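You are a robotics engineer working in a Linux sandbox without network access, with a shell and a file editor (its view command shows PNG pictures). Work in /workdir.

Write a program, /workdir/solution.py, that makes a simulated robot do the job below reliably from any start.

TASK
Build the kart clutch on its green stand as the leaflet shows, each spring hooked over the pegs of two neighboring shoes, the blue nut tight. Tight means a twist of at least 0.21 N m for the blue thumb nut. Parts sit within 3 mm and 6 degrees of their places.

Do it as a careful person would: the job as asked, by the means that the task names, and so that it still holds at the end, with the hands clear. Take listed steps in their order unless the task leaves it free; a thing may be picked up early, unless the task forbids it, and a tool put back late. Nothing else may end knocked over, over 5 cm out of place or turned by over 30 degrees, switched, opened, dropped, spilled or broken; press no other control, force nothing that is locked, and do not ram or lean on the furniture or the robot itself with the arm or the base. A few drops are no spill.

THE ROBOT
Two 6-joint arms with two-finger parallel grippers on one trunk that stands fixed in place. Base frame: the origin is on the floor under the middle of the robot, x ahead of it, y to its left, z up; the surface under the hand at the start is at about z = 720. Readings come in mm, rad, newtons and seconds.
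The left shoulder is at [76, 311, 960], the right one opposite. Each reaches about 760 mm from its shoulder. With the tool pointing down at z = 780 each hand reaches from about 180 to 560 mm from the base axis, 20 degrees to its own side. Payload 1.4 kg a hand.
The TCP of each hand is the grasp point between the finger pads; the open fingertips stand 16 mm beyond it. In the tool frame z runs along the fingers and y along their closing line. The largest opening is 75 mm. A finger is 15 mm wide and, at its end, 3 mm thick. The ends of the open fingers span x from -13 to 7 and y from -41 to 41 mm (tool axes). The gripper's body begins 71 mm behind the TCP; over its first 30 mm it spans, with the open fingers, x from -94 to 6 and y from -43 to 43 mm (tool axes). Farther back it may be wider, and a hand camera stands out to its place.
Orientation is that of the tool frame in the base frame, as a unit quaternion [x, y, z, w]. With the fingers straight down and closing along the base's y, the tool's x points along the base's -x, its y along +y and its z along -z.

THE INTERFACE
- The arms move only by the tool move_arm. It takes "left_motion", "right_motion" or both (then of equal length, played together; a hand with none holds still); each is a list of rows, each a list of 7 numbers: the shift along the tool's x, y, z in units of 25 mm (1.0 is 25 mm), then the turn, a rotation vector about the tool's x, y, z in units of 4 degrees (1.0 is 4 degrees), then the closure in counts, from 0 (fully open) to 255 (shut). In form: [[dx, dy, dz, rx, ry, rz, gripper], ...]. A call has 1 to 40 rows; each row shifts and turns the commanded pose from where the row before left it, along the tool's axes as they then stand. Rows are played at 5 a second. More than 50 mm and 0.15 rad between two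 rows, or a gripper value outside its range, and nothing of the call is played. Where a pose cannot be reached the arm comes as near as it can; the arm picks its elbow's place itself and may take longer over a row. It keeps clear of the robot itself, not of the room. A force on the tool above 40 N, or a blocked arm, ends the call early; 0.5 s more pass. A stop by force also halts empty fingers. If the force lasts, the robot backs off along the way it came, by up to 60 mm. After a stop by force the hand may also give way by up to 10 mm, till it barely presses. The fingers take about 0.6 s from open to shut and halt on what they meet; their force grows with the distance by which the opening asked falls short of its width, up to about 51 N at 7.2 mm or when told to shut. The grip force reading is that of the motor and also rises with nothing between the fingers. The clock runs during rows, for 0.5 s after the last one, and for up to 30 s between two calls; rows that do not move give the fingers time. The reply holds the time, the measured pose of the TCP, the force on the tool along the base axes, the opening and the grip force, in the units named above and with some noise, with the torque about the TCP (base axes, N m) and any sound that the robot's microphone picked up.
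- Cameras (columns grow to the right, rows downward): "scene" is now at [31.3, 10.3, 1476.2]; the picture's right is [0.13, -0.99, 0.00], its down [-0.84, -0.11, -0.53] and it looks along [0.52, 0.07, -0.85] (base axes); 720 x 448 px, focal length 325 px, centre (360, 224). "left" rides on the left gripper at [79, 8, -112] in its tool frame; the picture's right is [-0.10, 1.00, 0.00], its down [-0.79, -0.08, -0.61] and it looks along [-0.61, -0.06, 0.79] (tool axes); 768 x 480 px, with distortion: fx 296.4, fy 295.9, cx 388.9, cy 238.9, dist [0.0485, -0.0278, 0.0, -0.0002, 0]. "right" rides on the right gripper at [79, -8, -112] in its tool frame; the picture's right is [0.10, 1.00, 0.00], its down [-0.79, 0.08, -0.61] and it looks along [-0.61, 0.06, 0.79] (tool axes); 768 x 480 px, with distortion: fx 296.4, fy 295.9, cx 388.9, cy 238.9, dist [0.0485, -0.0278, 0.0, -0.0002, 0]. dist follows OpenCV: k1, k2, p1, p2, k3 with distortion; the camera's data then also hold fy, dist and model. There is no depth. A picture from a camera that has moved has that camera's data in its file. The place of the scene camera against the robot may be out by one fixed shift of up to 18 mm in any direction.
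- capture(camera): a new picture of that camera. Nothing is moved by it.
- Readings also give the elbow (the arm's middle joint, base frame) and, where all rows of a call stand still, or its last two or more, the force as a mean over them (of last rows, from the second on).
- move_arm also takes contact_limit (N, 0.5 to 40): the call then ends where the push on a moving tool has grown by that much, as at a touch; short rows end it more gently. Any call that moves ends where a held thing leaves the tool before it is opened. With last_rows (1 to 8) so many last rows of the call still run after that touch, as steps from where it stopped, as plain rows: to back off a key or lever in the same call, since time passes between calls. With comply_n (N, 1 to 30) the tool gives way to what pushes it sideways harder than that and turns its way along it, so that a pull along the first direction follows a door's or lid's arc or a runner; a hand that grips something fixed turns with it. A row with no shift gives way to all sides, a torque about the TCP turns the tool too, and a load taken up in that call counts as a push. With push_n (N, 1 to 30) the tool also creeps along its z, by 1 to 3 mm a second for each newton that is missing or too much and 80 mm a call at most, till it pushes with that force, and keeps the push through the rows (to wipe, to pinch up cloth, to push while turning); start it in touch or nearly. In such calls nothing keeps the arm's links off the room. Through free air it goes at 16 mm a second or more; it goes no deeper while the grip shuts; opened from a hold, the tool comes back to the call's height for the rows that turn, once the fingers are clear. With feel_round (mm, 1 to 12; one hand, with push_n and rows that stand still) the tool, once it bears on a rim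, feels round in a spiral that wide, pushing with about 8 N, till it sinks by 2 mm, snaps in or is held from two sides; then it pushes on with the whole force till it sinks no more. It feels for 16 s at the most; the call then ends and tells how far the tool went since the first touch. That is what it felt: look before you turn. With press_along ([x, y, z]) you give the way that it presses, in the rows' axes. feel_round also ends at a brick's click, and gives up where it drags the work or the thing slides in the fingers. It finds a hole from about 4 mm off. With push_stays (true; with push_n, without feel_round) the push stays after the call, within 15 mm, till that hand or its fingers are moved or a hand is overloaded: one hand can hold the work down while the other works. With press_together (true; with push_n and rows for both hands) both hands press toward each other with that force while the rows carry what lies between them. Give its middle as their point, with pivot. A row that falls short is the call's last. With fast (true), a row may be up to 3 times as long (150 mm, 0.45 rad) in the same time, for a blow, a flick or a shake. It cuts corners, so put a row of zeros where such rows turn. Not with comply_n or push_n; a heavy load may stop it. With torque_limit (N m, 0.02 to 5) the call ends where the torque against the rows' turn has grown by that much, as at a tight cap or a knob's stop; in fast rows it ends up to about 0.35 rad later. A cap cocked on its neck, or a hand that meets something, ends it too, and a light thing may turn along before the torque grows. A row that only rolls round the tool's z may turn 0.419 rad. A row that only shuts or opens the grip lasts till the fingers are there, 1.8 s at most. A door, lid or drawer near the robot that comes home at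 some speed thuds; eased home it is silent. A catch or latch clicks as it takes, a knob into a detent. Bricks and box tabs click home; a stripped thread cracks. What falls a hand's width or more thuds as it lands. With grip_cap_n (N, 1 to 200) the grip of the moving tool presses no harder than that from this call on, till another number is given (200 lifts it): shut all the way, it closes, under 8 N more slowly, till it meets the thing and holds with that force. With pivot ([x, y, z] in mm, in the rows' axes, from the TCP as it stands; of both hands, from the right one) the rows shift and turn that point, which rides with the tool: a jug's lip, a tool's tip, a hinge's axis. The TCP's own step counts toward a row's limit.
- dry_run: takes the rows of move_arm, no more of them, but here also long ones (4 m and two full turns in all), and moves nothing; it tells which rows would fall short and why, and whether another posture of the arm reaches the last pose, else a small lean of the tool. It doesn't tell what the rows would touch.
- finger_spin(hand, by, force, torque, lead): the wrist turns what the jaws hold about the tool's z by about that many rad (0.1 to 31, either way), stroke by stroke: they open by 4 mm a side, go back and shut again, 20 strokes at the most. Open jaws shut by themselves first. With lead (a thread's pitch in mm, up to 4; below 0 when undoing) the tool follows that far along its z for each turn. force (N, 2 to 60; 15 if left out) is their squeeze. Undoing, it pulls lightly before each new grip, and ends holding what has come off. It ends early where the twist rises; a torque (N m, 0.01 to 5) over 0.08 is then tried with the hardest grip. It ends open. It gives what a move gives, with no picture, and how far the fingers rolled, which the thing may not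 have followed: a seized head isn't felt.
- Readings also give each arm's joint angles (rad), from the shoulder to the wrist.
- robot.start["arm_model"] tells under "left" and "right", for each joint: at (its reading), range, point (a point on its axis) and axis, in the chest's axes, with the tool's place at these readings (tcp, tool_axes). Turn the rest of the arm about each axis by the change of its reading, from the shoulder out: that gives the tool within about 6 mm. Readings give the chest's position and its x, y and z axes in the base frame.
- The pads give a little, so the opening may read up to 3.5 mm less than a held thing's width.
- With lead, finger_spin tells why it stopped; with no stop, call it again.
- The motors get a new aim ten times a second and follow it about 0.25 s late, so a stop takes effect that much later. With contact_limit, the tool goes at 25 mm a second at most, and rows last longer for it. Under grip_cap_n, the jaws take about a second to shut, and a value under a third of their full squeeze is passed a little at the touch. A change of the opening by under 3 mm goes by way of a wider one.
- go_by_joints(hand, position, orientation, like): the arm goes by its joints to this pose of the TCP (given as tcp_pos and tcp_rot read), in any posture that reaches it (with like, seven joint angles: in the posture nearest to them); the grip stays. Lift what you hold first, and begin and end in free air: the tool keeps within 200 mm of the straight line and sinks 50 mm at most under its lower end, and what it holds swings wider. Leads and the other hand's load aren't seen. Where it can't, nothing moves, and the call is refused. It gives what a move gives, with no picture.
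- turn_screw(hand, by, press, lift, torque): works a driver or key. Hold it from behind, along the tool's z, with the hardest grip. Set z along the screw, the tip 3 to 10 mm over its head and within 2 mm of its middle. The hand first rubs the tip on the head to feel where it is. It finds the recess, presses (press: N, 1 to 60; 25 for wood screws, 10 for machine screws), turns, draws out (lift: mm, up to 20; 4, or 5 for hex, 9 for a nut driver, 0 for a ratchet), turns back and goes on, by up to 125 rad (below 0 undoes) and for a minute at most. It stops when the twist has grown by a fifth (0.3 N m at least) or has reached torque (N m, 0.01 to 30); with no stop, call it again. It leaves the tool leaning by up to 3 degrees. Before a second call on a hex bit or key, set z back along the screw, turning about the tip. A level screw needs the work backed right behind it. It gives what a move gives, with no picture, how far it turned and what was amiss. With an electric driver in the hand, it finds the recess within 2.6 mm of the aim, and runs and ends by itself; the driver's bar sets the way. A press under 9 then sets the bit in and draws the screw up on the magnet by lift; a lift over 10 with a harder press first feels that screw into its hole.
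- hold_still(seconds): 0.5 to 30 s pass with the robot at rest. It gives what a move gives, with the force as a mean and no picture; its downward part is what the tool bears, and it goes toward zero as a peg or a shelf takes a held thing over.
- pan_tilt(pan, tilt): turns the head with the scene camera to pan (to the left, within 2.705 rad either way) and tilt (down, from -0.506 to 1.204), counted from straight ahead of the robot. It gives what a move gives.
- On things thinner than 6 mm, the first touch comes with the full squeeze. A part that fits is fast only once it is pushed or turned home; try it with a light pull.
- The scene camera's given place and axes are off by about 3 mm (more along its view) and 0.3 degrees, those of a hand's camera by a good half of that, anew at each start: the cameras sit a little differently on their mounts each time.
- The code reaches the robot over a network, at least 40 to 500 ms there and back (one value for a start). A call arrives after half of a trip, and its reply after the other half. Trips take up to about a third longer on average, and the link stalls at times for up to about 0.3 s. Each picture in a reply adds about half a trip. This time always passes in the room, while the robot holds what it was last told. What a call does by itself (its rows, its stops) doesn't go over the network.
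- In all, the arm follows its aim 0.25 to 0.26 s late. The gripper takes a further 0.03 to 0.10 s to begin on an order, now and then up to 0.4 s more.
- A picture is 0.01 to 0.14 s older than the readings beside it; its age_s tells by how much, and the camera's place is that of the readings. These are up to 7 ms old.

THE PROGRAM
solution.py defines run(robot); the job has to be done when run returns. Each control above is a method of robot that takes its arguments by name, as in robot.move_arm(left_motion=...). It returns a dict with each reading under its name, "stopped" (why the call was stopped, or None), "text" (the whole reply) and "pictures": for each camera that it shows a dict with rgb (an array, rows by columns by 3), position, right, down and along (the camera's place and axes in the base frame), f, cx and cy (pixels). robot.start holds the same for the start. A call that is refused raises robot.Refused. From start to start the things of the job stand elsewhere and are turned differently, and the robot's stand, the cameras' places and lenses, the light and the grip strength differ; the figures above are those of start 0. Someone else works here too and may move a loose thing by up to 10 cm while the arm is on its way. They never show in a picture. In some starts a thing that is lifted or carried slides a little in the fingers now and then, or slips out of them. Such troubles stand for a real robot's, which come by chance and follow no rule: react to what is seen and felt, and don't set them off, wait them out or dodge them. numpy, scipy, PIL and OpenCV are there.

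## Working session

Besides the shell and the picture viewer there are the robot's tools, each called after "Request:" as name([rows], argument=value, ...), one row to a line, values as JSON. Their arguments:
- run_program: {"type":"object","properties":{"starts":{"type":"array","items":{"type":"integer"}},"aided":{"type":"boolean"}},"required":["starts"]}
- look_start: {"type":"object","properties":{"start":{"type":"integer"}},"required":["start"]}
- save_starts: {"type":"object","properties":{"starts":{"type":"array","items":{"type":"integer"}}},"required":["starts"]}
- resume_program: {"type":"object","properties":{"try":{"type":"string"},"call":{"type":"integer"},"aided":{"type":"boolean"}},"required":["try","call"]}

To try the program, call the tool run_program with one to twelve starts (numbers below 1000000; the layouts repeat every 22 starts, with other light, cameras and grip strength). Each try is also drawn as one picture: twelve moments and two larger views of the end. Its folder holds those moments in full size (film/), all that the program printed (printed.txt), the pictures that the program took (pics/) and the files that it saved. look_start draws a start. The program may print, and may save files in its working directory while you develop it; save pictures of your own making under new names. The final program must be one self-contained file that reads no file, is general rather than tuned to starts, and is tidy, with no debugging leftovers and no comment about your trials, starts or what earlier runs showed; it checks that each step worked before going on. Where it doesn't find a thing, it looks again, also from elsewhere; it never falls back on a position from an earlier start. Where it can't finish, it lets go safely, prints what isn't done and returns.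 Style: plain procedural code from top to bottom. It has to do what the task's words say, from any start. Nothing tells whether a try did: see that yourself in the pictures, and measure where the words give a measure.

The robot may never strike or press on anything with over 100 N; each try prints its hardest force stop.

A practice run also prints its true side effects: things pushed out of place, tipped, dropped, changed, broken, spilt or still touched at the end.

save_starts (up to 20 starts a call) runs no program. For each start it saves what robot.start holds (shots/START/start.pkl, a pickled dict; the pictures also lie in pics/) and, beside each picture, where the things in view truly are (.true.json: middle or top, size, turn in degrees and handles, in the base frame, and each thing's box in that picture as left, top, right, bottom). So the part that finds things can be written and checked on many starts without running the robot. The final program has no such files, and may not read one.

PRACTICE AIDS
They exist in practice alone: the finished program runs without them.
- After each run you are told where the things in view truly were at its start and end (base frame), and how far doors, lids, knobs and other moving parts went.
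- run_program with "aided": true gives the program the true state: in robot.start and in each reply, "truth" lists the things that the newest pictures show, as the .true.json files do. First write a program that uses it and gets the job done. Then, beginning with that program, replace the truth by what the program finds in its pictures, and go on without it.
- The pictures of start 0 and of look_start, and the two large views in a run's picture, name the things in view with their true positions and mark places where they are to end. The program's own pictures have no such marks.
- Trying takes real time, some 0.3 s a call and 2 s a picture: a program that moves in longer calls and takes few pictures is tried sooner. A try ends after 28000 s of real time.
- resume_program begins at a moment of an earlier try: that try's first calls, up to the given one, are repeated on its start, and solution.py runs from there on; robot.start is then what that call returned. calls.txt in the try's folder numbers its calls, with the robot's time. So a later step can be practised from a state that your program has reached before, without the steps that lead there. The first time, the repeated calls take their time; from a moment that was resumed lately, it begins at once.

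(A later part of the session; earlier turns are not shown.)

```bash
cd /workdir && cat src/plan.py src/shape.py src/hand.py
```

```text
TILTS = np.radians([0, 12, -12, 24, -24, 36, 45, 51, 57])
UPEND = math.radians(50)
AROUND = np.radians(np.arange(0, 360, 15))
ALONG = np.radians([0, 180])
RELAY_COST = 4.0


def hold(at, floor, width, gape, ways=AROUND, touch=True, cost=0.0, final=True):
    """A way to hold a part: where, how high the fingertips are, its width there, and how much wider the fingers come down.
    touch: the fingertips rest on something. final: it can be mounted like this."""
    return SimpleNamespace(at=at, floor=floor, width=width, gape=gape, ways=ways, touch=touch, cost=cost, final=final)


HOLDS = {
    "spacer": [hold((0, 0), 0, 29.6, 12)],
    "plate": [hold((0, 0), 4.8, 27.2, 11)],
    "shoe": [hold((PEG[0], 0), 16, 30.4, 10, ALONG), hold((0, 0), 3, 25.6, 14, ALONG + math.pi / 2, touch=False, final=False),
             hold(PEG, 16, 2.7, 9, cost=3, final=False), hold(PEG * [1, -1], 16, 2.7, 9, cost=3, final=False)],
    "weight": [hold((0, 0), 14, 8.8, 14, touch=False)],
    "spring": [hold((x, 0), 0, 7.1, 11, ALONG, cost=abs(x) / 10) for x in (0, -4, 4)],
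    "bush": [hold((0, 0), 22, 24.7, 16, touch=False)],
    "guard": [hold((0, 0), 1.3, 32.6, 14)],
    "drum": [hold((0, 0), 37.5, 41, 14, AROUND[::2] + math.pi / 12, touch=False)],
    "washer": [hold((0, 0), -3, 29.4, 12, touch=False), hold((0, 0), 0, 29.4, 12, cost=1)],
    "nut": [hold((0, 0), 5, 31.8, 14, touch=False)],
}
LYING_HOLDS = {name: [hold((side * x, 0), floor, width, 12, [way], touch=not floor, final=False) for side, way in zip((-1, 1), ALONG)]
               for name, x, floor, width in (("weight", 6, 0, 8.8), ("bush", 8, 5, 24.7))}


def stance(part):
    """The level frame in which a thing's holds are given."""
    if upright(part):
        return part.T
    return turn(heading(part.T[:, 2]), middle(part) - part.shape.radius * UP)


def grip_pose(grip, way, tilt):
    R = tool_axes(way, tilt)
    x = np.clip(6.5 * math.tan(tilt), -4, 5)
    return pose(R, np.r_[grip.at, grip.floor + abs(math.sin(tilt)) * (6 - abs(x))] - R @ (TIP + [x, 0, 0]))


def strain(hand, T):
    """How awkward a pose, and the way up from it, are for an arm."""
    cost = 0.0
    for rise in (0, 90):
        q = ik(hand, shifted(T, rise * UP - W.model[hand][6:9]))
        room = margin(None if q is None else q - W.model[hand][:6])
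        if room < 0.04 or not rise and T[0, 3] < 400 and min(above_base(T), above_base(fk(hand, q - W.model[hand][:6]))) < 0:
            return math.inf
        cost = max(cost, 0.06 / room + 0.15 * q[5] ** 2 + 0.1 * q[0] ** 2 + 0.3 * (q[4] - math.pi / 2) ** 2)
    return cost


def cloud_near(at, things):
    """Points of the things that a hand working at a place could touch."""
    points = np.vstack([apply(part.T, part.shape.cloud) for part in things] + [np.zeros((0, 3))])
    away = np.linalg.norm(points[:, :2] - at[:2], axis=1)
    return points[(away < 190) & (points[:, 2] > at[2] - 30)]


def crowding(T, opening, cloud):
    if clearance(shifted(T, 2.5 * UP), opening, cloud) < 1:
        return math.inf
    return 3 * max(0, 1 - clearance(shifted(T, 7 * UP), opening, cloud) / 6) ** 2


def mounting(hand, grip, G, seats):
    """The easiest way to bring a part to one of the seats, held with the tool at G: cost, seat, its turn there, and the drop at the end."""
    best = SimpleNamespace(cost=math.inf)
    for seat in seats:
        for a in seat.step.turns - (heading(G[:, 1]) if len(seat.step.turns) > 2 else 0):
            T = seat.T @ turn(a) @ G
            cost = strain(hand, T)
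            for drop in seat.step.drops if cost < best.cost else ():
                total = cost + 0.15 * drop + crowding(shifted(T, drop * UP), grip.width + 4, seat.cloud)
                if total < best.cost:
                    eye = apply(T, W.mount[hand][:3, 3]) + seat.step.depth * UP
                    total += 6 * max(0, math.acos(unit(eye - seat.T[:3, 3])[2]) - 0.6) * seat.step.aside
                    total += 2 * hidden(at_height(arc(5, seat.T[:2, 3]), seat.T[2, 3] + seat.step.depth + 3), eye, W.built[:1]).mean() * seat.step.aside
                if total < best.cost:
                    best = SimpleNamespace(cost=total, hand=hand, step=seat.step, place=seat.place, turn=a, drop=drop)
    return best


def taking(part, seats, memo, bound=math.inf, hands=SIDE):
    """The easiest way to take a thing: so that it can be mounted at once, or, with no seats given, just to shift it."""
    best = SimpleNamespace(cost=bound, hand=None)
    frame = stance(part)
    own = apply(part.T, part.shape.cloud)
    cloud = np.vstack([own, cloud_near(frame[:3, 3], [other for other in W.things if other is not part])])
    for k, grip in enumerate((HOLDS if upright(part) else LYING_HOLDS)[part.kind]):
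        for tilt, hand, way in itertools.product(TILTS, hands, grip.ways) if grip.final or not seats else ():
            cost = grip.cost + (tilt / 0.6) ** 2 * (1 if seats else 0.3) + 3 * (not upright(part) and tilt < UPEND)
            key = (hand, k, tilt, way * (not seats or len(seats[0].step.turns) <= 2))
            if cost + memo.get(key, 0) >= best.cost:
                continue
            G = grip_pose(grip, way, tilt)
            cost += strain(hand, frame @ G)
            if seats and cost < best.cost:
                if key not in memo:
                    memo[key] = mounting(hand, grip, G, seats).cost
                cost += memo[key]
            if cost < best.cost:
                cost += crowding(frame @ G, grip.width + grip.gape, cloud)
            if cost < best.cost and clearance(shifted(frame @ G, 2.5 * UP), grip.width + 4, own) > 0.5:
                best = SimpleNamespace(cost=cost, hand=hand, part=part, grip=grip, way=way, tilt=tilt)
    return best


def choose(parts, seats):
    """Which of the parts to take next, and how."""
    memo, best = {}, SimpleNamespace(cost=math.inf, hand=None)
    for part in parts:
        plan = taking(part, seats, memo, best.cost)
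        best = plan if plan.hand else best
    for part in parts:
        plan = taking(part, [], {}, best.cost - RELAY_COST - 2 * W.relays)
        if plan.hand:
            plan.cost += RELAY_COST + 2 * W.relays
            best = plan
    return best


def free_places(hand, part):
    """Some clear places on the bench, handy for this arm and for the stand."""
    places = W.bench[:, :2]
    room = np.full(len(places), 200.0)
    for other in W.things:
        edge = apply(other.T, other.shape.cloud[::4])[:, :2]
        room = np.minimum(room, cdist(places, edge).min(1) - 0.3 * other.shape.height)
    chosen = []
    for hands in ([hand], SIDE, [hand], SIDE, [hand], SIDE):
        cost = sum(((np.linalg.norm(places - [60, 300 * SIDE[h]], axis=1) - 390) / 100) ** 2 for h in {hand, *hands})
        cost += (ramp(room - part.shape.radius, 70, 10) * 2) ** 2 + np.linalg.norm(places - W.built[0].T[:2, 3], axis=1) / 300
        cost[(room < part.shape.radius + 8) | (cdist(places, chosen + [[0, 0]]).min(1) < 50)] = math.inf
        if cost.min() < math.inf:
            chosen.append(places[cost.argmin()])
    return chosen


def relay(hand, seats):
    """Where to set the held part down so that it is easy to mount from there: the tool's pose."""
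    arm = W.arm[hand]
    part, memo, best = arm.held, {}, (math.inf, None)
    tilts = [arm.tilt] if arm.standing else [arm.tilt, arm.tilt - math.pi / 2][:1 + (arm.tilt > UPEND)]
    for place, tilt in itertools.product(free_places(hand, part), tilts):
        cloud = cloud_near(np.r_[place, TABLE], W.things)
        options = []
        for azimuth in AROUND[::2]:
            T = pose(tool_axes(azimuth, tilt))
            rested = thing(part.kind, T @ inv(arm.grasp))
            by = np.r_[place - middle(rested)[:2], TABLE - apply(rested.T, part.shape.points)[:, 2].min()]
            T, rested.T = shifted(T, by), shifted(rested.T, by)
            options.append((strain(hand, T) + crowding(shifted(T, max(0, -arm.hold.floor) * UP), arm.hold.width + 10, cloud), azimuth, T, rested))
        for cost, _, T, rested in sorted(options)[:1 if upright(rested) and not KINDS[part.kind].period else None]:
            if cost < best[0]:
                spare = 20 + 10 * (not upright(rested))
                cost += taking(rested, seats, memo, min(spare, best[0] - cost)).cost if upright(rested) else spare + taking(rested, [], {}, 20).cost
            if cost < best[0] - 1e-6:
                best = (cost, T)
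    return best[1]


def step(name, places, turns, depth, drops=(0,), aside=False):
    """One step of the leaflet: the part's places on the stand, the turns in which it fits, how deep it goes on, and how far it may be let fall."""
    return SimpleNamespace(kind=name, places=places, turns=np.array(turns), depth=depth, drops=drops, aside=aside)


STEPS = [
    step("spacer", [turn(0, (0, 0, 30))], AROUND, 65, (1, 5, 9, 14)),
    step("plate", [turn(0, (0, 0, 38))], [0], 57),
    step("shoe", [turn(a) @ turn(0, (LUG, 0, 42.8)) for a in QUARTERS], [0], 13.2, aside=True),
    step("weight", [turn(a) @ turn(0, (LUG + POCKET[0], POCKET[1], 42.8)) for a in QUARTERS], AROUND, 16, (3, 6, 9), aside=True),
    step("spring", [turn(a + math.pi / 4) @ turn(math.pi / 2, (38.2, 0, 58.8)) for a in QUARTERS], ALONG, 4, aside=True),
    step("bush", [turn(0, (0, 0, 56))], AROUND, 39),
    step("guard", [turn(0, (0, 0, 68))], AROUND, 27.8),
    step("drum", [turn(0, (0, 0, 46))], AROUND, 18),
    step("washer", [turn(0, (0, 0, 96))], AROUND, 14, (0, 3.5)),
    step("nut", [turn(0, (0, 0, 99))], AROUND, 11),
]


def seat_pose(this, k):
    """Where the part of a step belongs, by what is known of the parts that carry it."""
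    T = W.built[0].T @ this.places[k]
    shoes = {part.place: part.T for part in W.built if part.kind == "shoe"}
    if this.kind == "weight":
        return shoes[k] @ turn(0, (*POCKET, 0))
    if this.kind == "spring":
        a, b = apply(shoes[k], [*PEG, 16]), apply(shoes[(k + 1) % 4], [*PEG * [1, -1], 16])
        return turn(heading(b - a), (a + b) / 2)
    if this.kind == "shoe":
        return next(part.T for part in W.built if part.kind == "plate") @ inv(STEPS[1].places[0]) @ this.places[k]
    return T


def open_seats(this):
    taken = [part.place for part in W.built if part.kind == this.kind]
    seats = [SimpleNamespace(step=this, place=k, T=seat_pose(this, k)) for k in range(len(this.places)) if k not in taken]
    for seat in seats:
        seat.cloud = cloud_near(seat.T[:3, 3] + (HOLDS[this.kind][0].floor + 20) * UP, W.things)
    return seats
def arc(radius, at=(0, 0), span=180):
    a = np.radians(np.linspace(-span, span, max(14, round(radius * span / 40)), endpoint=span < 180))
    return radius * np.c_[np.cos(a), np.sin(a)] + at


def oblong(length, width, at=(0, 0)):
    return np.array([[1, -1], [1, 1], [-1, 1], [-1, -1]]) * [length / 2, width / 2] + at


def dee(radius, flat):
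    """A circle with a flat toward +x."""
    return -arc(radius, span=180 - math.degrees(math.acos(flat / radius)))


def cog(tip, root, teeth):
    a = (np.repeat(np.arange(teeth), 4) + np.tile([-0.36, -0.07, 0.07, 0.36], teeth)) * 2 * math.pi / teeth
    return np.c_[np.cos(a), np.sin(a)] * np.tile([root, tip, tip, root], teeth)[:, None]


def prism(outline, low, high, hole=False, frame=None):
    return SimpleNamespace(outline=outline[::-1] if hole else outline, low=low, high=high, hole=hole, frame=frame)


def prism_edges(p):
    """Points on a prism's edges: place, direction, the normals of the two faces, and whether it shows only as an outline."""
    rows = []
    step = np.roll(p.outline, -1, 0) - p.outline
    along = np.c_[step / np.linalg.norm(step, axis=1)[:, None], np.zeros(len(step))]
    out = np.cross(along, UP)
    height = p.high - p.low
    for i, corner in enumerate(p.outline):
        n = max(1, round(np.linalg.norm(step[i]) / 1.5))
        for k in range(n):
            xy = corner + step[i] * (k + 0.5) / n
            rows.append([*xy, p.high, *along[i], *out[i], *UP, 0])
            rows.append([*xy, p.low, *along[i], *out[i], *-UP, 0])
        n = round(height / 2)
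        for k in range(n if n > 1 else 0):
            rows.append([*corner, p.low + height * (k + 0.5) / n, *UP, *out[i - 1], *out[i], out[i] @ out[i - 1] > 0.8])
    rows = np.array(rows)
    if p.frame is not None:
        rows[:, :12] = (rows[:, :12].reshape(-1, 3) @ p.frame[:3, :3].T).reshape(-1, 12)
        rows[:, :3] += p.frame[:3, 3]
    return rows


def solid(*prisms):
    """A part made of prisms: its edges and a map of its heights, at four cells to the millimetre."""
    edges = [prism_edges(p) for p in prisms]
    rows = np.vstack(edges)
    half = math.ceil(abs(rows[:, :2]).max()) + 2
    relief = np.zeros((8 * half, 8 * half), np.float32)
    for p in prisms:
        if p.frame is None:
            cv2.fillPoly(relief, [np.round((p.outline + half) * 64).astype(np.int32)], p.low if p.hole else p.high, shift=4)
    j, i = np.nonzero(relief[::16, ::16])
    cloud = np.vstack([rows[rows[:, 2] > 0, :3], np.c_[4 * i - half, 4 * j - half, relief[16 * j, 16 * i]]])
    cloud = cloud[np.unique(np.round(cloud / 2.5), axis=0, return_index=True)[1]]
    cloud = cloud[np.argsort(-cloud[:, 2], kind="stable")]
    tops = cloud[np.unique(np.round(cloud[:, :2] / 12), axis=0, return_index=True)[1]]
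    return SimpleNamespace(cloud=cloud, tops=tops, points=rows[:, :3], along=rows[:, 3:6], faces=rows[:, 6:12].reshape(-1, 2, 3), smooth=rows[:, 12] > 0, relief=relief, half=half,
                           height=rows[:, 2].max(), radius=np.linalg.norm(rows[:, :2], axis=1).max(), prisms=prisms, owner=np.repeat(np.arange(len(edges)), [len(e) for e in edges]))


def ring(outer, inner, high):
    return prism(arc(outer), 0, high), prism(arc(inner), 0, high, hole=True)


def turn(angle, p=(0, 0, 0)):
    return pose(rot(UP * angle), p)


LUG = 35.5
PEG = np.array([4.65, 13.85])
POCKET = np.array([-8.0, 12.3])
EYE = 18.75
QUARTERS = [k * math.pi / 2 for k in range(4)]
SHAPES = {
    "stand": solid(prism(oblong(130.1, 130.1), 0, 10), prism(arc(19.85), 10, 28), prism(dee(9.3, 7.4), 28, 93.8), prism(arc(4.5), 93.8, 108.5)),
    "board": solid(prism(oblong(124, 196), 0, 4), prism(oblong(28, 196, (-48, 0)), 4, 16), prism(oblong(13, 196), 4, 11.3), prism(oblong(15, 60, (48, 0)), 4, 12)),
    "spacer": solid(*ring(14.8, 10.2, 8)),
    "plate": solid(prism(arc(48), 0, 4.8), prism(arc(13.6), 4.8, 17.6), prism(dee(9.7, 7.9), 0, 17.6, hole=True),
                   *[prism(oblong(8.8, 4.6, (LUG, 0)) @ rot(UP * a)[:2, :2].T, 4.8, 18) for a in QUARTERS]),
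    "shoe": solid(prism(np.vstack([arc(48.1, (-LUG, 0), 41.1), arc(22.5, (-LUG, 0), 41.1)[::-1]]), 0, 16), prism(oblong(10.7, 6.7), 0, 16, hole=True),
                  prism(arc(4.85, POCKET), 0, 16, hole=True), prism(arc(1.35, PEG), 16, 23.5), prism(arc(1.35, PEG * [1, -1]), 16, 23.5)),
    "weight": solid(prism(arc(4.4), 0, 25)),
    "spring": solid(prism(arc(3.55), -11.8, 11.8, frame=pose(rot([0, math.pi / 2, 0]), [0, 0, 3.7])),
                    *[prism(arc(r, (x, 0)), 3.5, 3.9, hole=r < 3) for x in (-EYE, EYE) for r in (4, 2.5)]),
    "bush": solid(*ring(12.35, 9.7, 40)),
    "guard": solid(prism(arc(46), 0, 1.3), prism(arc(16.3), 1.3, 10.3), prism(arc(13.2), 0, 10.3, hole=True)),
    "drum": solid(prism(arc(53), 0, 35), prism(cog(21, 15.5, 12), 43, 50), prism(arc(13.5), 0, 50, hole=True)),
    "washer": solid(*ring(14.7, 5.5, 2.8)),
    "nut": solid(prism(arc(9), 0, 4), prism(arc(15.9), 4, 15.7), prism(arc(5.1), 0, 15.7, hole=True)),
}
def slab(*levels):
    """Corners of a convex piece, from rectangles given as (z, x0, x1, y0, y1)."""
    return np.array([[x, y, z] for z, x0, x1, y0, y1 in levels for x in (x0, x1) for y in (y0, y1)], float)


TIP = np.array([0.0, 0.0, 16.0])
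FINGER = [slab((16, -6.5, 6.5, 0, 3), (-16, -35, 7.5, 0, 8)), slab((-16, -35, 7.5, 0, 8), (-42, -60, 8, 0, 21), (-53, -86, 8, 0, 26), (-70, -92, 8, 0, 26))]
FINGER_OUTLINE = np.array([[-31.1, 0, -20], [-21.1, 0, -3], [-5.5, 0, 16], [6, 0, 16], [6, 2.75, 16], [7.5, 4.15, 1], [7.5, 6.6, -13], [7.5, 13.75, -30]]) + [0, 37.9, 0]
BODY = [slab((-61, -92, 8, -40, 40), (-101, -94, 8, -43, 43)), slab((-100, -80, -8, -36, 36), (-200, -80, -8, -36, 36)), slab((-108, 0, 86, -21, 21), (-136, 0, 86, -21, 21))]
FACES = [np.unique(ConvexHull(piece).equations.round(6), axis=0) for piece in FINGER + BODY]


def gripper_corners(opening):
    fingers = [(piece + [0, opening / 2, 0]) * [1, side, 1] for side in (1, -1) for piece in FINGER]
    return fingers + BODY


def clearance(T, opening, cloud):
    """About how far the gripper at a pose stays from the bench and from a cloud of points."""
    gap = apply(T, np.vstack(gripper_corners(opening)))[:, 2].min() - TABLE
    p = apply(inv(T), cloud)
    p[:, 1] = abs(p[:, 1])
    for k, faces in enumerate(FACES):
        offsets = faces[:, 3] - (faces[:, 1] * opening / 2 if k < len(FINGER) else 0)
        gap = (p @ faces[:, :3].T + offsets).max(1).min(initial=gap)
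    return gap


def above_base(T):
    """How far the gripper at a pose stays above the plate that the arms stand on."""
    p = apply(T, np.vstack(BODY))
    return p[(p[:, 0] < 190) & (abs(p[:, 1]) < 420), 2].min(initial=2000) - 905
```

```bash
cd /workdir && cat src/see.py src/find.py src/dbg.py; cat lg.py tl.py
```

```text
STRIDES = np.linspace(0, 1, 48) ** 1.5


def thing(kind, T):
    return SimpleNamespace(kind=kind, shape=SHAPES[kind], T=T, sure=False, oriented=False, flats=np.zeros(4))


def hidden(points, eye, things):
    """Which points have one of the things between them and the eye."""
    blocked = np.zeros(len(points), bool)
    ways = (eye - points) / np.linalg.norm(eye - points, axis=1)[:, None]
    for other in things:
        shape, to_part = other.shape, inv(other.T)
        if not (np.linalg.norm(np.cross(ways, other.T[:3, 3] - eye), axis=1) < shape.radius + shape.height).any():
            continue
        p, d = apply(to_part, points), ways @ other.T[:3, :3] + 1e-9
        ends = (np.array([[-shape.half, -shape.half, 0], [shape.half, shape.half, shape.height]])[:, None] - p) / d
        near, far = np.maximum(ends.min(0).max(1), 0.6), ends.max(0).min(1)
        at = np.flatnonzero((far > near) & ~blocked)
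        t = near[at, None] + (far - near)[at, None] * STRIDES
        x = p[at, None] + t[..., None] * d[at, None]
        cell = np.clip(np.round((x[..., :2] + shape.half) * 4).astype(int), 0, 8 * shape.half - 1)
        blocked[at] = ((x[..., 2] > 0) & (x[..., 2] < shape.relief[cell[..., 1], cell[..., 0]])).any(1)
    return blocked


def free_view(shot):
    """Where the picture is not covered by the hand's own gripper."""
    mask = np.zeros(shot.rgb.shape[:2], np.uint8)
    mask[3:-3, 3:-3] = 1
    if shot.hand in SIDE:
        to_camera = inv(camera_mount(shot.hand))
        for piece in gripper_corners(shot.opening)[:-2]:
            uv = pixels(shot, apply(to_camera, piece))
            cv2.fillConvexPoly(mask, cv2.convexHull(np.round(uv).astype(np.int32)), 0)
    return cv2.erode(mask, np.ones((7, 7), np.uint8))


def prepare(shot):
    rgb = shot.rgb.astype(np.float32)
    shot.soft = cv2.GaussianBlur(np.sqrt(rgb / np.median(rgb[:200]) + 0.05), (0, 0), 0.7)
    shot.free = free_view(shot)
    return shot


def suited(shot, kind):
    """The picture as it shows a kind of part best: springs by their redness alone."""
    if kind != "spring":
        return shot
    red = (shot.soft[..., 0] - shot.soft[..., 1]) / (shot.soft[..., 0] + shot.soft[..., 1])
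    return SimpleNamespace(**{**vars(shot), "soft": np.dstack([red, red]) * 1.5})


def visible_edges(shot, group, others=()):
    """Places and directions of those edge points of a group of things that the picture should show."""
    eye = shot.C[:3, 3]
    found = []
    for part in group:
        shape = part.shape
        facing = np.einsum("nfk,nk->nf", shape.faces, apply(inv(part.T), eye) - shape.points) > 0
        at = np.flatnonzero(np.where(shape.smooth, facing[:, 0] != facing[:, 1], facing.any(1)))
        points = apply(part.T, shape.points[at])
        uv = np.round(project(shot, points)).astype(int)
        ok = shot.free[np.clip(uv[:, 1], 0, shot.free.shape[0] - 1), np.clip(uv[:, 0], 0, shot.free.shape[1] - 1)] > 0
        at = at[ok]
        lifted = shape.points[at] + 0.4 * shape.faces[at, 0] + 0.4 * shape.faces[at, 1] * [1, 1, 0] + 0.2 * UP
        at = at[~hidden(apply(part.T, lifted), eye, list(group) + list(others))]
        found.append(np.c_[apply(part.T, shape.points[at]), shape.along[at] @ part.T[:3, :3].T, at])
    found = np.vstack(found)
    return found[:, :3], found[:, 3:6], found[:, 6].astype(int)


def edge_offsets(shot, points, along, spread):
    """For each edge point: how far across it the picture has an edge, how clear that is, and the way across."""
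    uv = project(shot, points)
    run = project(shot, points + along) - uv
    run /= np.linalg.norm(run, axis=1)[:, None] + 1e-9
    across = run[:, ::-1] * [1, -1]
    steps = np.arange(-2.5 * spread - 1, 2.5 * spread + 1.01, 0.5)
    line = uv[:, None] + steps[:, None] * across[:, None]
    profile = sum(sample(shot.soft, line + k * run[:, None]) for k in (-1, 0, 1)) / 3
    slope = np.linalg.norm(profile[:, 2:] - profile[:, :-2], axis=-1)
    a, b, c = slope[:, :-2], slope[:, 1:-1], slope[:, 2:]
    offset = steps[2:-2] + 0.25 * (c - a) / np.maximum(2 * b - a - c, 1e-9)
    clear = np.where((b >= a) & (b > c), b ** 2 / (b ** 2 + 0.03 ** 2), 0)
    best = np.argmax(clear * np.sqrt(b) * np.exp(-0.5 * (steps[2:-2] / spread) ** 2), axis=1)[:, None]
    clear = np.take_along_axis(clear, best, 1)[:, 0]
    return np.where(clear > 0, np.take_along_axis(offset, best, 1)[:, 0], 0), clear, across


def align(shot, edges, frame, sigma, spread):
    """Finds the rigid motion that lays edge points onto the picture's edges. sigma: how far they may shift and turn in the frame.
    Returns the motion and the share of the points that agree."""
    x, move = np.zeros(6), np.eye(4)
    prior = np.asarray(sigma, float) ** -2
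    for step in range(12):
        if step % 4 == 0:
            points, along = edges(move)
        if len(points) < 12:
            return move, 0.0
        now = apply(move, points)
        reach = max(0.8, spread * 0.78 ** step)
        offset, clear, across = edge_offsets(shot, now, along @ move[:3, :3].T, reach)
        uv = project(shot, now)
        slope = np.stack([((project(shot, now + 0.1 * axis) - uv) * across).sum(1) * 10 for axis in frame[:3, :3].T], 1)
        J = np.c_[slope, np.cross(apply(inv(frame), now) - x[:3], slope)]
        w = clear / (1 + (offset / reach) ** 2) ** 2 * min(1, 100 / len(points)) / 0.5 ** 2
        x = x + np.linalg.solve(J.T @ (J * w[:, None]) + np.diag(prior), J.T @ (w * offset) - prior * x)
        move = frame @ pose(rot(x[3:]), x[:3]) @ inv(frame)
    return move, float(np.mean(clear * np.exp(-0.5 * (offset / 0.9) ** 2)))


def fit(shot, group, frame, sigma, others=(), spread=3.0):
    """Aligns a rigid group of things with the picture."""
    def edges(move):
        points, along, _ = visible_edges(shot, [thing(part.kind, move @ part.T) for part in group], others)
        return apply(inv(move), points), along @ move[:3, :3]

    return align(suited(shot, group[0].kind), edges, frame, sigma, spread)


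def measure_mount(shots):
    """How a hand's camera sits on its mount, from where the open fingers show in its pictures."""
    hand = shots[0].hand
    view = prepare(SimpleNamespace(**{**vars(shots[0]), "rgb": np.median([s.rgb for s in shots], 0), "C": W.mount[hand]}))
    points = np.vstack([a + (b - a) * np.linspace(0.2, 0.8, 6)[:, None] for a, b in zip(FINGER_OUTLINE, FINGER_OUTLINE[1:])])
    along = np.repeat([unit(d) for d in np.diff(FINGER_OUTLINE, axis=0)], 6, 0)
    both = [np.vstack([v, v * [1, -1, 1]]) for v in (points, along)]
    move, agree = align(view, lambda move: both, W.mount[hand], [1.6, 1.6, 2.5, 0.003, 0.003, 0.003], 7.0)
    error = inv(W.mount[hand]) @ inv(move) @ W.mount[hand]
    say("mount", hand, error[:3, 3], agree)  #D
    if agree > 0.5:
        W.model[hand][11:17] = np.r_[error[:3, 3], rotvec(error[:3, :3])]


def search(shot, part, radius, poses, others=()):
    """Tries each of the poses at all level shifts within a radius. Returns the best."""
    centre = apply(part.T, [0, 0, 0.6 * part.shape.height])
    cell = max(0.6, np.linalg.norm(centre - shot.C[:3, 3]) / shot.K[0, 0] * 1.2)
    r = math.ceil(radius / cell)
    n = r + math.ceil((part.shape.radius + 1.5 * part.shape.height) / cell)
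    xs, ys = np.meshgrid(np.arange(-n, n + 1) * cell, np.arange(-n, n + 1) * cell)
    uv = project(shot, centre + np.stack([xs, ys, 0 * xs], -1))
    flat, free = sample(suited(shot, part.kind).soft, uv), sample(shot.free, uv)
    gx, gy = cv2.Sobel(flat, -1, 1, 0) / 8, cv2.Sobel(flat, -1, 0, 1) / 8
    maps = []
    for a in np.arange(12) * math.pi / 12:
        across = ((gy * math.cos(a) - gx * math.sin(a)) ** 2).sum(-1)
        lengthwise = ((gx * math.cos(a) + gy * math.sin(a)) ** 2).sum(-1)
        strength = (across - lengthwise) / (across + 4 * lengthwise + 0.03 ** 2)
        maps.append(cv2.GaussianBlur(np.where(free > 0, np.maximum(strength, 0), 0.2).astype(np.float32), (0, 0), 0.7))
    best = (-1.0, part.T)
    for T in poses:
        points, along, _ = visible_edges(shot, [thing(part.kind, T)], others)
        keep = slice(None, None, max(1, len(points) // 150))
        a, b = (on_plane(shot.C, apply(inv(shot.C), p[keep]), centre[2])[:, :2] for p in (points, points + along))
        bins = np.round(np.arctan2(*(b - a).T[::-1]) * 12 / math.pi).astype(int) % 12
        total = np.zeros((2 * r + 1, 2 * r + 1), np.float32)
        for k, (i, j) in zip(bins, np.clip(np.round((a - centre[:2]) / cell).astype(int) + n - r, 0, 2 * (n - r))):
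            total += maps[k][j:j + 2 * r + 1, i:i + 2 * r + 1]
        _, score, _, at = cv2.minMaxLoc(total / (len(a) + 15))
        if score > best[0]:
            best = (score, pose(None, np.r_[(np.array(at) - r) * cell, 0]) @ T)
    return best[1]
def kind(count, colour, spot, period, mass):
    return SimpleNamespace(count=count, colour=colour, spot=spot, period=math.radians(period), mass=mass)


# spot: radius of the coloured patch, radius beyond which that colour ends, and the patch's height. period: the turn after which it looks alike.
KINDS = {
    "stand": kind(1, "green", (62, 95, 10), 360, 0),
    "board": kind(1, "brown", (60, 120, 10), 360, 0),
    "drum": kind(1, "dark", (50, 64, 25), 30, 0.6),
    "plate": kind(1, "grey", (45, 52, 5), 360, 0.3),
    "guard": kind(1, "brass", (43, 50, 2), 0, 0.08),
    "nut": kind(1, "blue", (14, 22, 14), 0, 0.03),
    "bush": kind(1, "bronze", (12, 30, 22), 0, 0.06),
    "spring": kind(4, "red", (6, 26, 15), 180, 0.005),
    "washer": kind(1, "steel", (14, 18, 14), 0, 0.015),
    "shoe": kind(4, "grey", (25, 38, 15), 360, 0.12),
    "spacer": kind(1, "dark", (15, 20, 6), 0, 0.02),
    "weight": kind(4, "brass", (6, 16, 12), 0, 0.014),
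}


def ramp(x, zero, one):
    return np.clip((x - zero) / (one - zero), 0, 1)


def colour_maps(rgb, seen):
    """How much each pixel has of each colour, judged against the bench's wood."""
    warm = seen & (rgb[..., 0] > 1.35 * rgb[..., 2])
    logs = np.log(rgb / np.median(rgb[warm], 0) + 0.1) - math.log(1.1)
    light, red, blue = logs[..., 1], logs[..., 0] - logs[..., 1], logs[..., 2] - logs[..., 1]
    maps = {
        "wood": ramp(abs(blue), 0.14, 0.1) * ramp(abs(red), 0.2, 0.15) * ramp(light, -0.95, -0.8),
        "green": ramp(red, -0.22, -0.34) * ramp(blue, 0.6, 0.4),
        "brown": ramp(red, 0.04, 0.08) * ramp(light, -0.2, -0.4) * ramp(blue, -0.2, -0.12),
        "dark": ramp(light, -0.55, -0.9) * ramp(abs(red), 0.18, 0.1) * ramp(blue, -0.35, -0.2),
        "grey": ramp(blue, 0.08, 0.17) * ramp(blue, 0.7, 0.5) * ramp(light, -1.3, -1.1) * ramp(red, -0.34, -0.22),
        "steel": ramp(blue, 0.08, 0.17) * ramp(light, -0.8, -0.5) * ramp(red, -0.34, -0.22),
        "brass": ramp(blue, -0.1, -0.25) * ramp(red, 0.34, 0.24),
        "blue": ramp(blue, 0.55, 0.9),
        "bronze": ramp(red, 0.22, 0.32) * ramp(blue, -0.15, -0.35),
        "red": ramp(red, 0.25, 0.5) * ramp(blue, -0.35, -0.15),
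    }
    return {name: (m * seen).astype(np.float32) for name, m in maps.items()}


def disc(radius):
    n = math.ceil(radius)
    return (np.hypot(*np.mgrid[-n:n + 1, -n:n + 1]) <= radius).astype(np.uint8)


def spot(shot, wanted, built):
    """Rough places of things by their colours, the large ones first. wanted: how many of each kind. built: things to leave out."""
    cell = 2.5
    grid = np.stack(np.meshgrid(np.arange(60, 960, cell), np.arange(-800, 860, cell), [TABLE + 10], indexing="ij"), -1)[:, :, 0]
    uv = project(shot, grid)
    maps = colour_maps(sample(shot.rgb.astype(np.float32), uv), sample(shot.free, uv) > 0)
    wood = cv2.morphologyEx((maps["wood"] > 0.5).astype(np.uint8), cv2.MORPH_OPEN, disc(4))
    labels = cv2.connectedComponents(wood)[1]
    wood = (labels == 1 + np.bincount(labels.ravel())[1:].argmax()).astype(np.uint8)
    bench = cv2.morphologyEx(wood, cv2.MORPH_CLOSE, disc(75 / cell), borderValue=0)
    inland = grid[::6, ::6][cv2.erode(bench, disc(65 / cell), borderValue=0)[::6, ::6] > 0]
    bench[np.hypot(grid[..., 0] - 60, abs(grid[..., 1]) - 300) > 790] = 0
    found = []
    for name, sort in KINDS.items():
        inner, outer, height = sort.spot
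        for _ in range(wanted.get(name, 0)):
            for part in built + found:
                if part.kind != "board":
                    outline = part.shape.points[part.shape.points[:, 2] > 11 * (part.kind == "stand")]
                    outline = on_plane(shot.C, apply(inv(shot.C) @ part.T, outline * ([1.2, 1.2, 1] if part.kind != "spring" else 0.5)), TABLE + 10)
                    cv2.fillConvexPoly(bench, cv2.convexHull(np.round((outline - grid[0, 0])[:, 1::-1] / cell).astype(np.int32)), 0)
            patch = maps[sort.colour] * bench
            within, beyond = disc(inner / cell), disc(outer / cell + 3) - np.pad(disc(outer / cell), 3)
            score = cv2.filter2D(patch, -1, within / within.sum()) - 0.6 * cv2.filter2D(maps[sort.colour], -1, beyond / beyond.sum())
            if name == "spacer":
                score = 1.5 * score - cv2.blur(patch, (3, 3))
            best = np.unravel_index(score.argmax(), score.shape)
            if score[best] < 0.2:
                break
            centre = grid[best]
            for _ in range(3):
                near = np.linalg.norm(grid - centre, axis=-1) < outer
                centre = np.average(grid[near], 0, patch[near] + 1e-6)
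            for colour in (sort.colour,) if name in ("stand", "board", "weight") else ("grey", "steel", "dark", sort.colour):
                maps[colour][near] = 0
            found.append(thing(name, turn(0, on_plane(shot.C, apply(inv(shot.C), centre), TABLE + height) - height * UP)))
            found[-1].score = score[best]  #D
    return found, inland
import pickle, os, time, glob, traceback
np.set_printoptions(precision=2, suppress=True, linewidth=190)
TILES = []
DEV = SimpleNamespace(calls=0, n=0, live=False, truth=None)
def say(*a): print('%4.0f' % (W.reply['t'] if hasattr(W, 'reply') else 0), *a, **({'file': DEV.log, 'flush': True} if DEV.live else {}))
def show(s, group, others=(), label='', size=320, around=None):
    P = visible_edges(s, group, others)[0]
    uv = project(s, P) if len(P) > 3 else project(s, np.array([middle(g) for g in group]))
    box = uv if around is None else project(s, apply(group[0].T, at_height(arc(14), around)))
    c = (box.min(0) + box.max(0)) / 2; h = max((box.max(0) - box.min(0)).max() / 2 + 10, 25); sc = size / 2 / h
    M = np.array([[sc, 0, size / 2 - sc * c[0]], [0, sc, size / 2 - sc * c[1]]])
    im = cv2.warpAffine(np.asarray(s.rgb, np.uint8), M, (size, size), flags=cv2.INTER_CUBIC); im = (255 * (im / 255.) ** .7).astype(np.uint8)
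    for p in (uv @ M[:, :2].T + M[:, 2])[:len(P)]: cv2.circle(im, tuple(np.round(p * 16).astype(int)), 9, (0, 255, 255), -1, cv2.LINE_AA, 4)
    cv2.putText(im, '%d t%d %s' % (len(TILES), W.reply['t'] if hasattr(W, 'reply') else 0, label), (3, 14), 0, .5, (255, 0, 255), 1, cv2.LINE_AA)
    TILES.append(cv2.imencode('.jpg', im[..., ::-1], [1, 85])[1]); LABELS.append((W.reply['t'] if hasattr(W, 'reply') else 0, label))
LABELS = []
def tiles(name, T=None, cols=6, size=320):
    t = [cv2.resize(cv2.imdecode(x, 1), (size, size), interpolation=cv2.INTER_AREA) for x in (TILES if T is None else T)]; t += [0 * t[0]] * (-len(t) % cols)
    cv2.imwrite(name, np.vstack([np.hstack(t[i:i + cols]) for i in range(0, len(t), cols)]))
class Proxy:
    def __init__(self, robot): self.r = robot; self.start = robot.start; self.Refused = robot.Refused
    def __getattr__(self, name):
        def call(**kw):
            out = getattr(self.r, name)(**kw); DEV.calls += 1; DEV.truth = out.get('truth', DEV.truth)
            CALLS.append((DEV.calls, name, kw, {k: v for k, v in out.items() if k not in ('pictures', 'truth')}, {h: ik(h, a.aim) for h, a in getattr(W, 'arm', {}).items()})); return out
        return call
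def harness(robot):
    DEV.live = True; DEV.log = open('log.txt', 'w'); return Proxy(robot)
def flat_state():
    index = list(W.things) + [a.held for a in W.arm.values() if a.held]
    at = lambda p: next(i for i, o in enumerate(index) if o is p)
    s = {k: v for k, v in vars(W).items() if k not in ('robot', 'reply', 'things', 'built', 'arm')}
    arms = {h: {**vars(a), 'held': at(a.held) if a.held else None} for h, a in W.arm.items()}
    return s, [{k: v for k, v in vars(p).items() if k != 'shape'} for p in index], len(W.things), [at(p) for p in W.built], arms
def unflatten(state):
    s, parts, n, built, arms = state
    vars(W).update(s); index = [thing(p['kind'], p['T']) for p in parts]
    for a, p in zip(index, parts): vars(a).update(p)
    W.things, W.built = index[:n], [index[i] for i in built]
    W.arm = {h: SimpleNamespace(**{**a, 'held': None if a['held'] is None else index[a['held']]}) for h, a in arms.items()}
SNAPS = []; JPG = {}
def snap(label, shot, *args):
    if not DEV.live: return
    if not hasattr(shot, 'key'): shot.key = len(JPG); JPG[shot.key] = cv2.imencode('.jpg', np.asarray(shot.rgb, np.uint8)[..., ::-1], [1, 96, cv2.IMWRITE_JPEG_SAMPLING_FACTOR, cv2.IMWRITE_JPEG_SAMPLING_FACTOR_444])[1]
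    SNAPS.append((W.reply['t'], label, args, pickle.dumps(({k: v for k, v in vars(shot).items() if k not in ('rgb', 'soft', 'free')}, flat_state()))))
def unsnap(snaps, jpg, i):
    t, label, args, blob = snaps[i]; s, state = pickle.loads(blob); unflatten(state); W.reply = {'t': t}
    return prepare(SimpleNamespace(**s, rgb=cv2.imdecode(jpg[s['key']], 1)[..., ::-1]))
CKS = []; CALLS = []; DRIVES = []
def checkpoint(this):
    CKS.append(pickle.dumps((DEV.calls, {k: v for k, v in W.reply.items() if k not in ('pictures', 'text', 'truth')}, flat_state()))); say('#', DEV.calls, this.kind)
    if this.kind == globals().get('STOP_AT'): raise SystemExit
def restore(robot):
    if 'RESUME' not in globals(): return False
    DEV.calls, reply, state = pickle.loads(RESUME[0]); unflatten(state); W.robot, W.reply = robot, reply
    say('resumed', DEV.calls); return True
if 'run' in globals():
    real_run = globals().get('experiment', run)
    def run(robot):
        try: real_run(robot)
        except SystemExit: pass
        except Exception: print(traceback.format_exc()[-700:]); say(traceback.format_exc())
        finally:
            say('end, cpu %.0f' % time.process_time()); pickle.dump((CKS, TILES, LABELS), open('dev.pkl', 'wb')); pickle.dump((CALLS, DRIVES), open('calls.pkl', 'wb')); pickle.dump((SNAPS, JPG), open('snaps.pkl', 'wb'))
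# lg.py run [t0 t1]: one line per pick / mount
import sys,re
for run in sys.argv[1].split(','):
    print('==',run);cur='';n=0
    t0,t1=map(float,sys.argv[2:4]) if len(sys.argv)>2 else (0,1e9)
    def nums(s): return [float(x) for x in re.findall(r'-?\d+\.\d*(?:e-?\d+)?|-?\d+',s)]
    def v(x): return '('+','.join('%.1f'%a for a in x)+')'
    for l in open(f'runs/{run}/log.txt'):
        w=l.split()
        if len(w)<2 or not w[0].isdigit() or not t0<=int(w[0])<=t1: continue
        k=w[1];x=nums(l)[1:]
        if k=='pick':
            print(cur);m=re.search(r'(left|right) w (\S+) tilt (\S+)',l);cur='%s %s %s%s t%s'%(w[0],w[2],m[1][0],m[2],m[3]);n=0
        elif k=='grip': cur+=' g'+v(x[3:6])
        elif k=='held' and ' h' not in cur: cur+=' h%.2f'%x[0]+v(x[1:4])
        elif k=='held' and (max(map(abs,x[1:4]))>1.5 or x[0]<.35): cur+=' H%.2f'%x[0]+v(x[1:4])
        elif k=='mount' and len(w)>4 and w[4]=='cost': cur+=' M%s'%w[3];n=0
        elif k=='peck': n+=1;last=x[5:8]
        elif k=='slid': cur+=' p%d z%.1f'%(n,x[2]) if n else ' z%.1f'%x[2];n=0
        elif k=='seated': cur+=' S%.2f'%x[0]+v(x[1:4])
        elif k in('relay','wiggled'): cur+=' '+k
        elif k in('SETBACK','STOP','seek','strokes','tight'): cur+=(' p%d'%n if n else '')+'\n     '+l.strip()[:150];n=0
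    print(cur)
# tl.py run t0 t1 [filter] [cols] [size] : sheet of overlay tiles
import sys,pickle,cv2,numpy as np,re,glob
out=[];a=sys.argv;size=int(a[6]) if len(a)>6 else 320;cols=int(a[5]) if len(a)>5 else 5
for f in sorted(sum([glob.glob(f'runs/{r}/dev.pkl') for r in a[1].split(',')],[])):
    _,T,L=pickle.load(open(f,'rb'))
    out+=[cv2.resize(cv2.imdecode(x,1),(size,size),interpolation=cv2.INTER_AREA) for x,(t,l) in zip(T,L) if float(a[2])<=t<=float(a[3]) and re.search(a[4] if len(a)>4 else '',l)]
print(len(out));out=out[:cols*(1800//size)];out+=[0*out[0]]*(-len(out)%cols)
cv2.imwrite('v/a.png',np.vstack([np.hstack(out[i:i+cols]) for i in range(0,len(out),cols)]))
```

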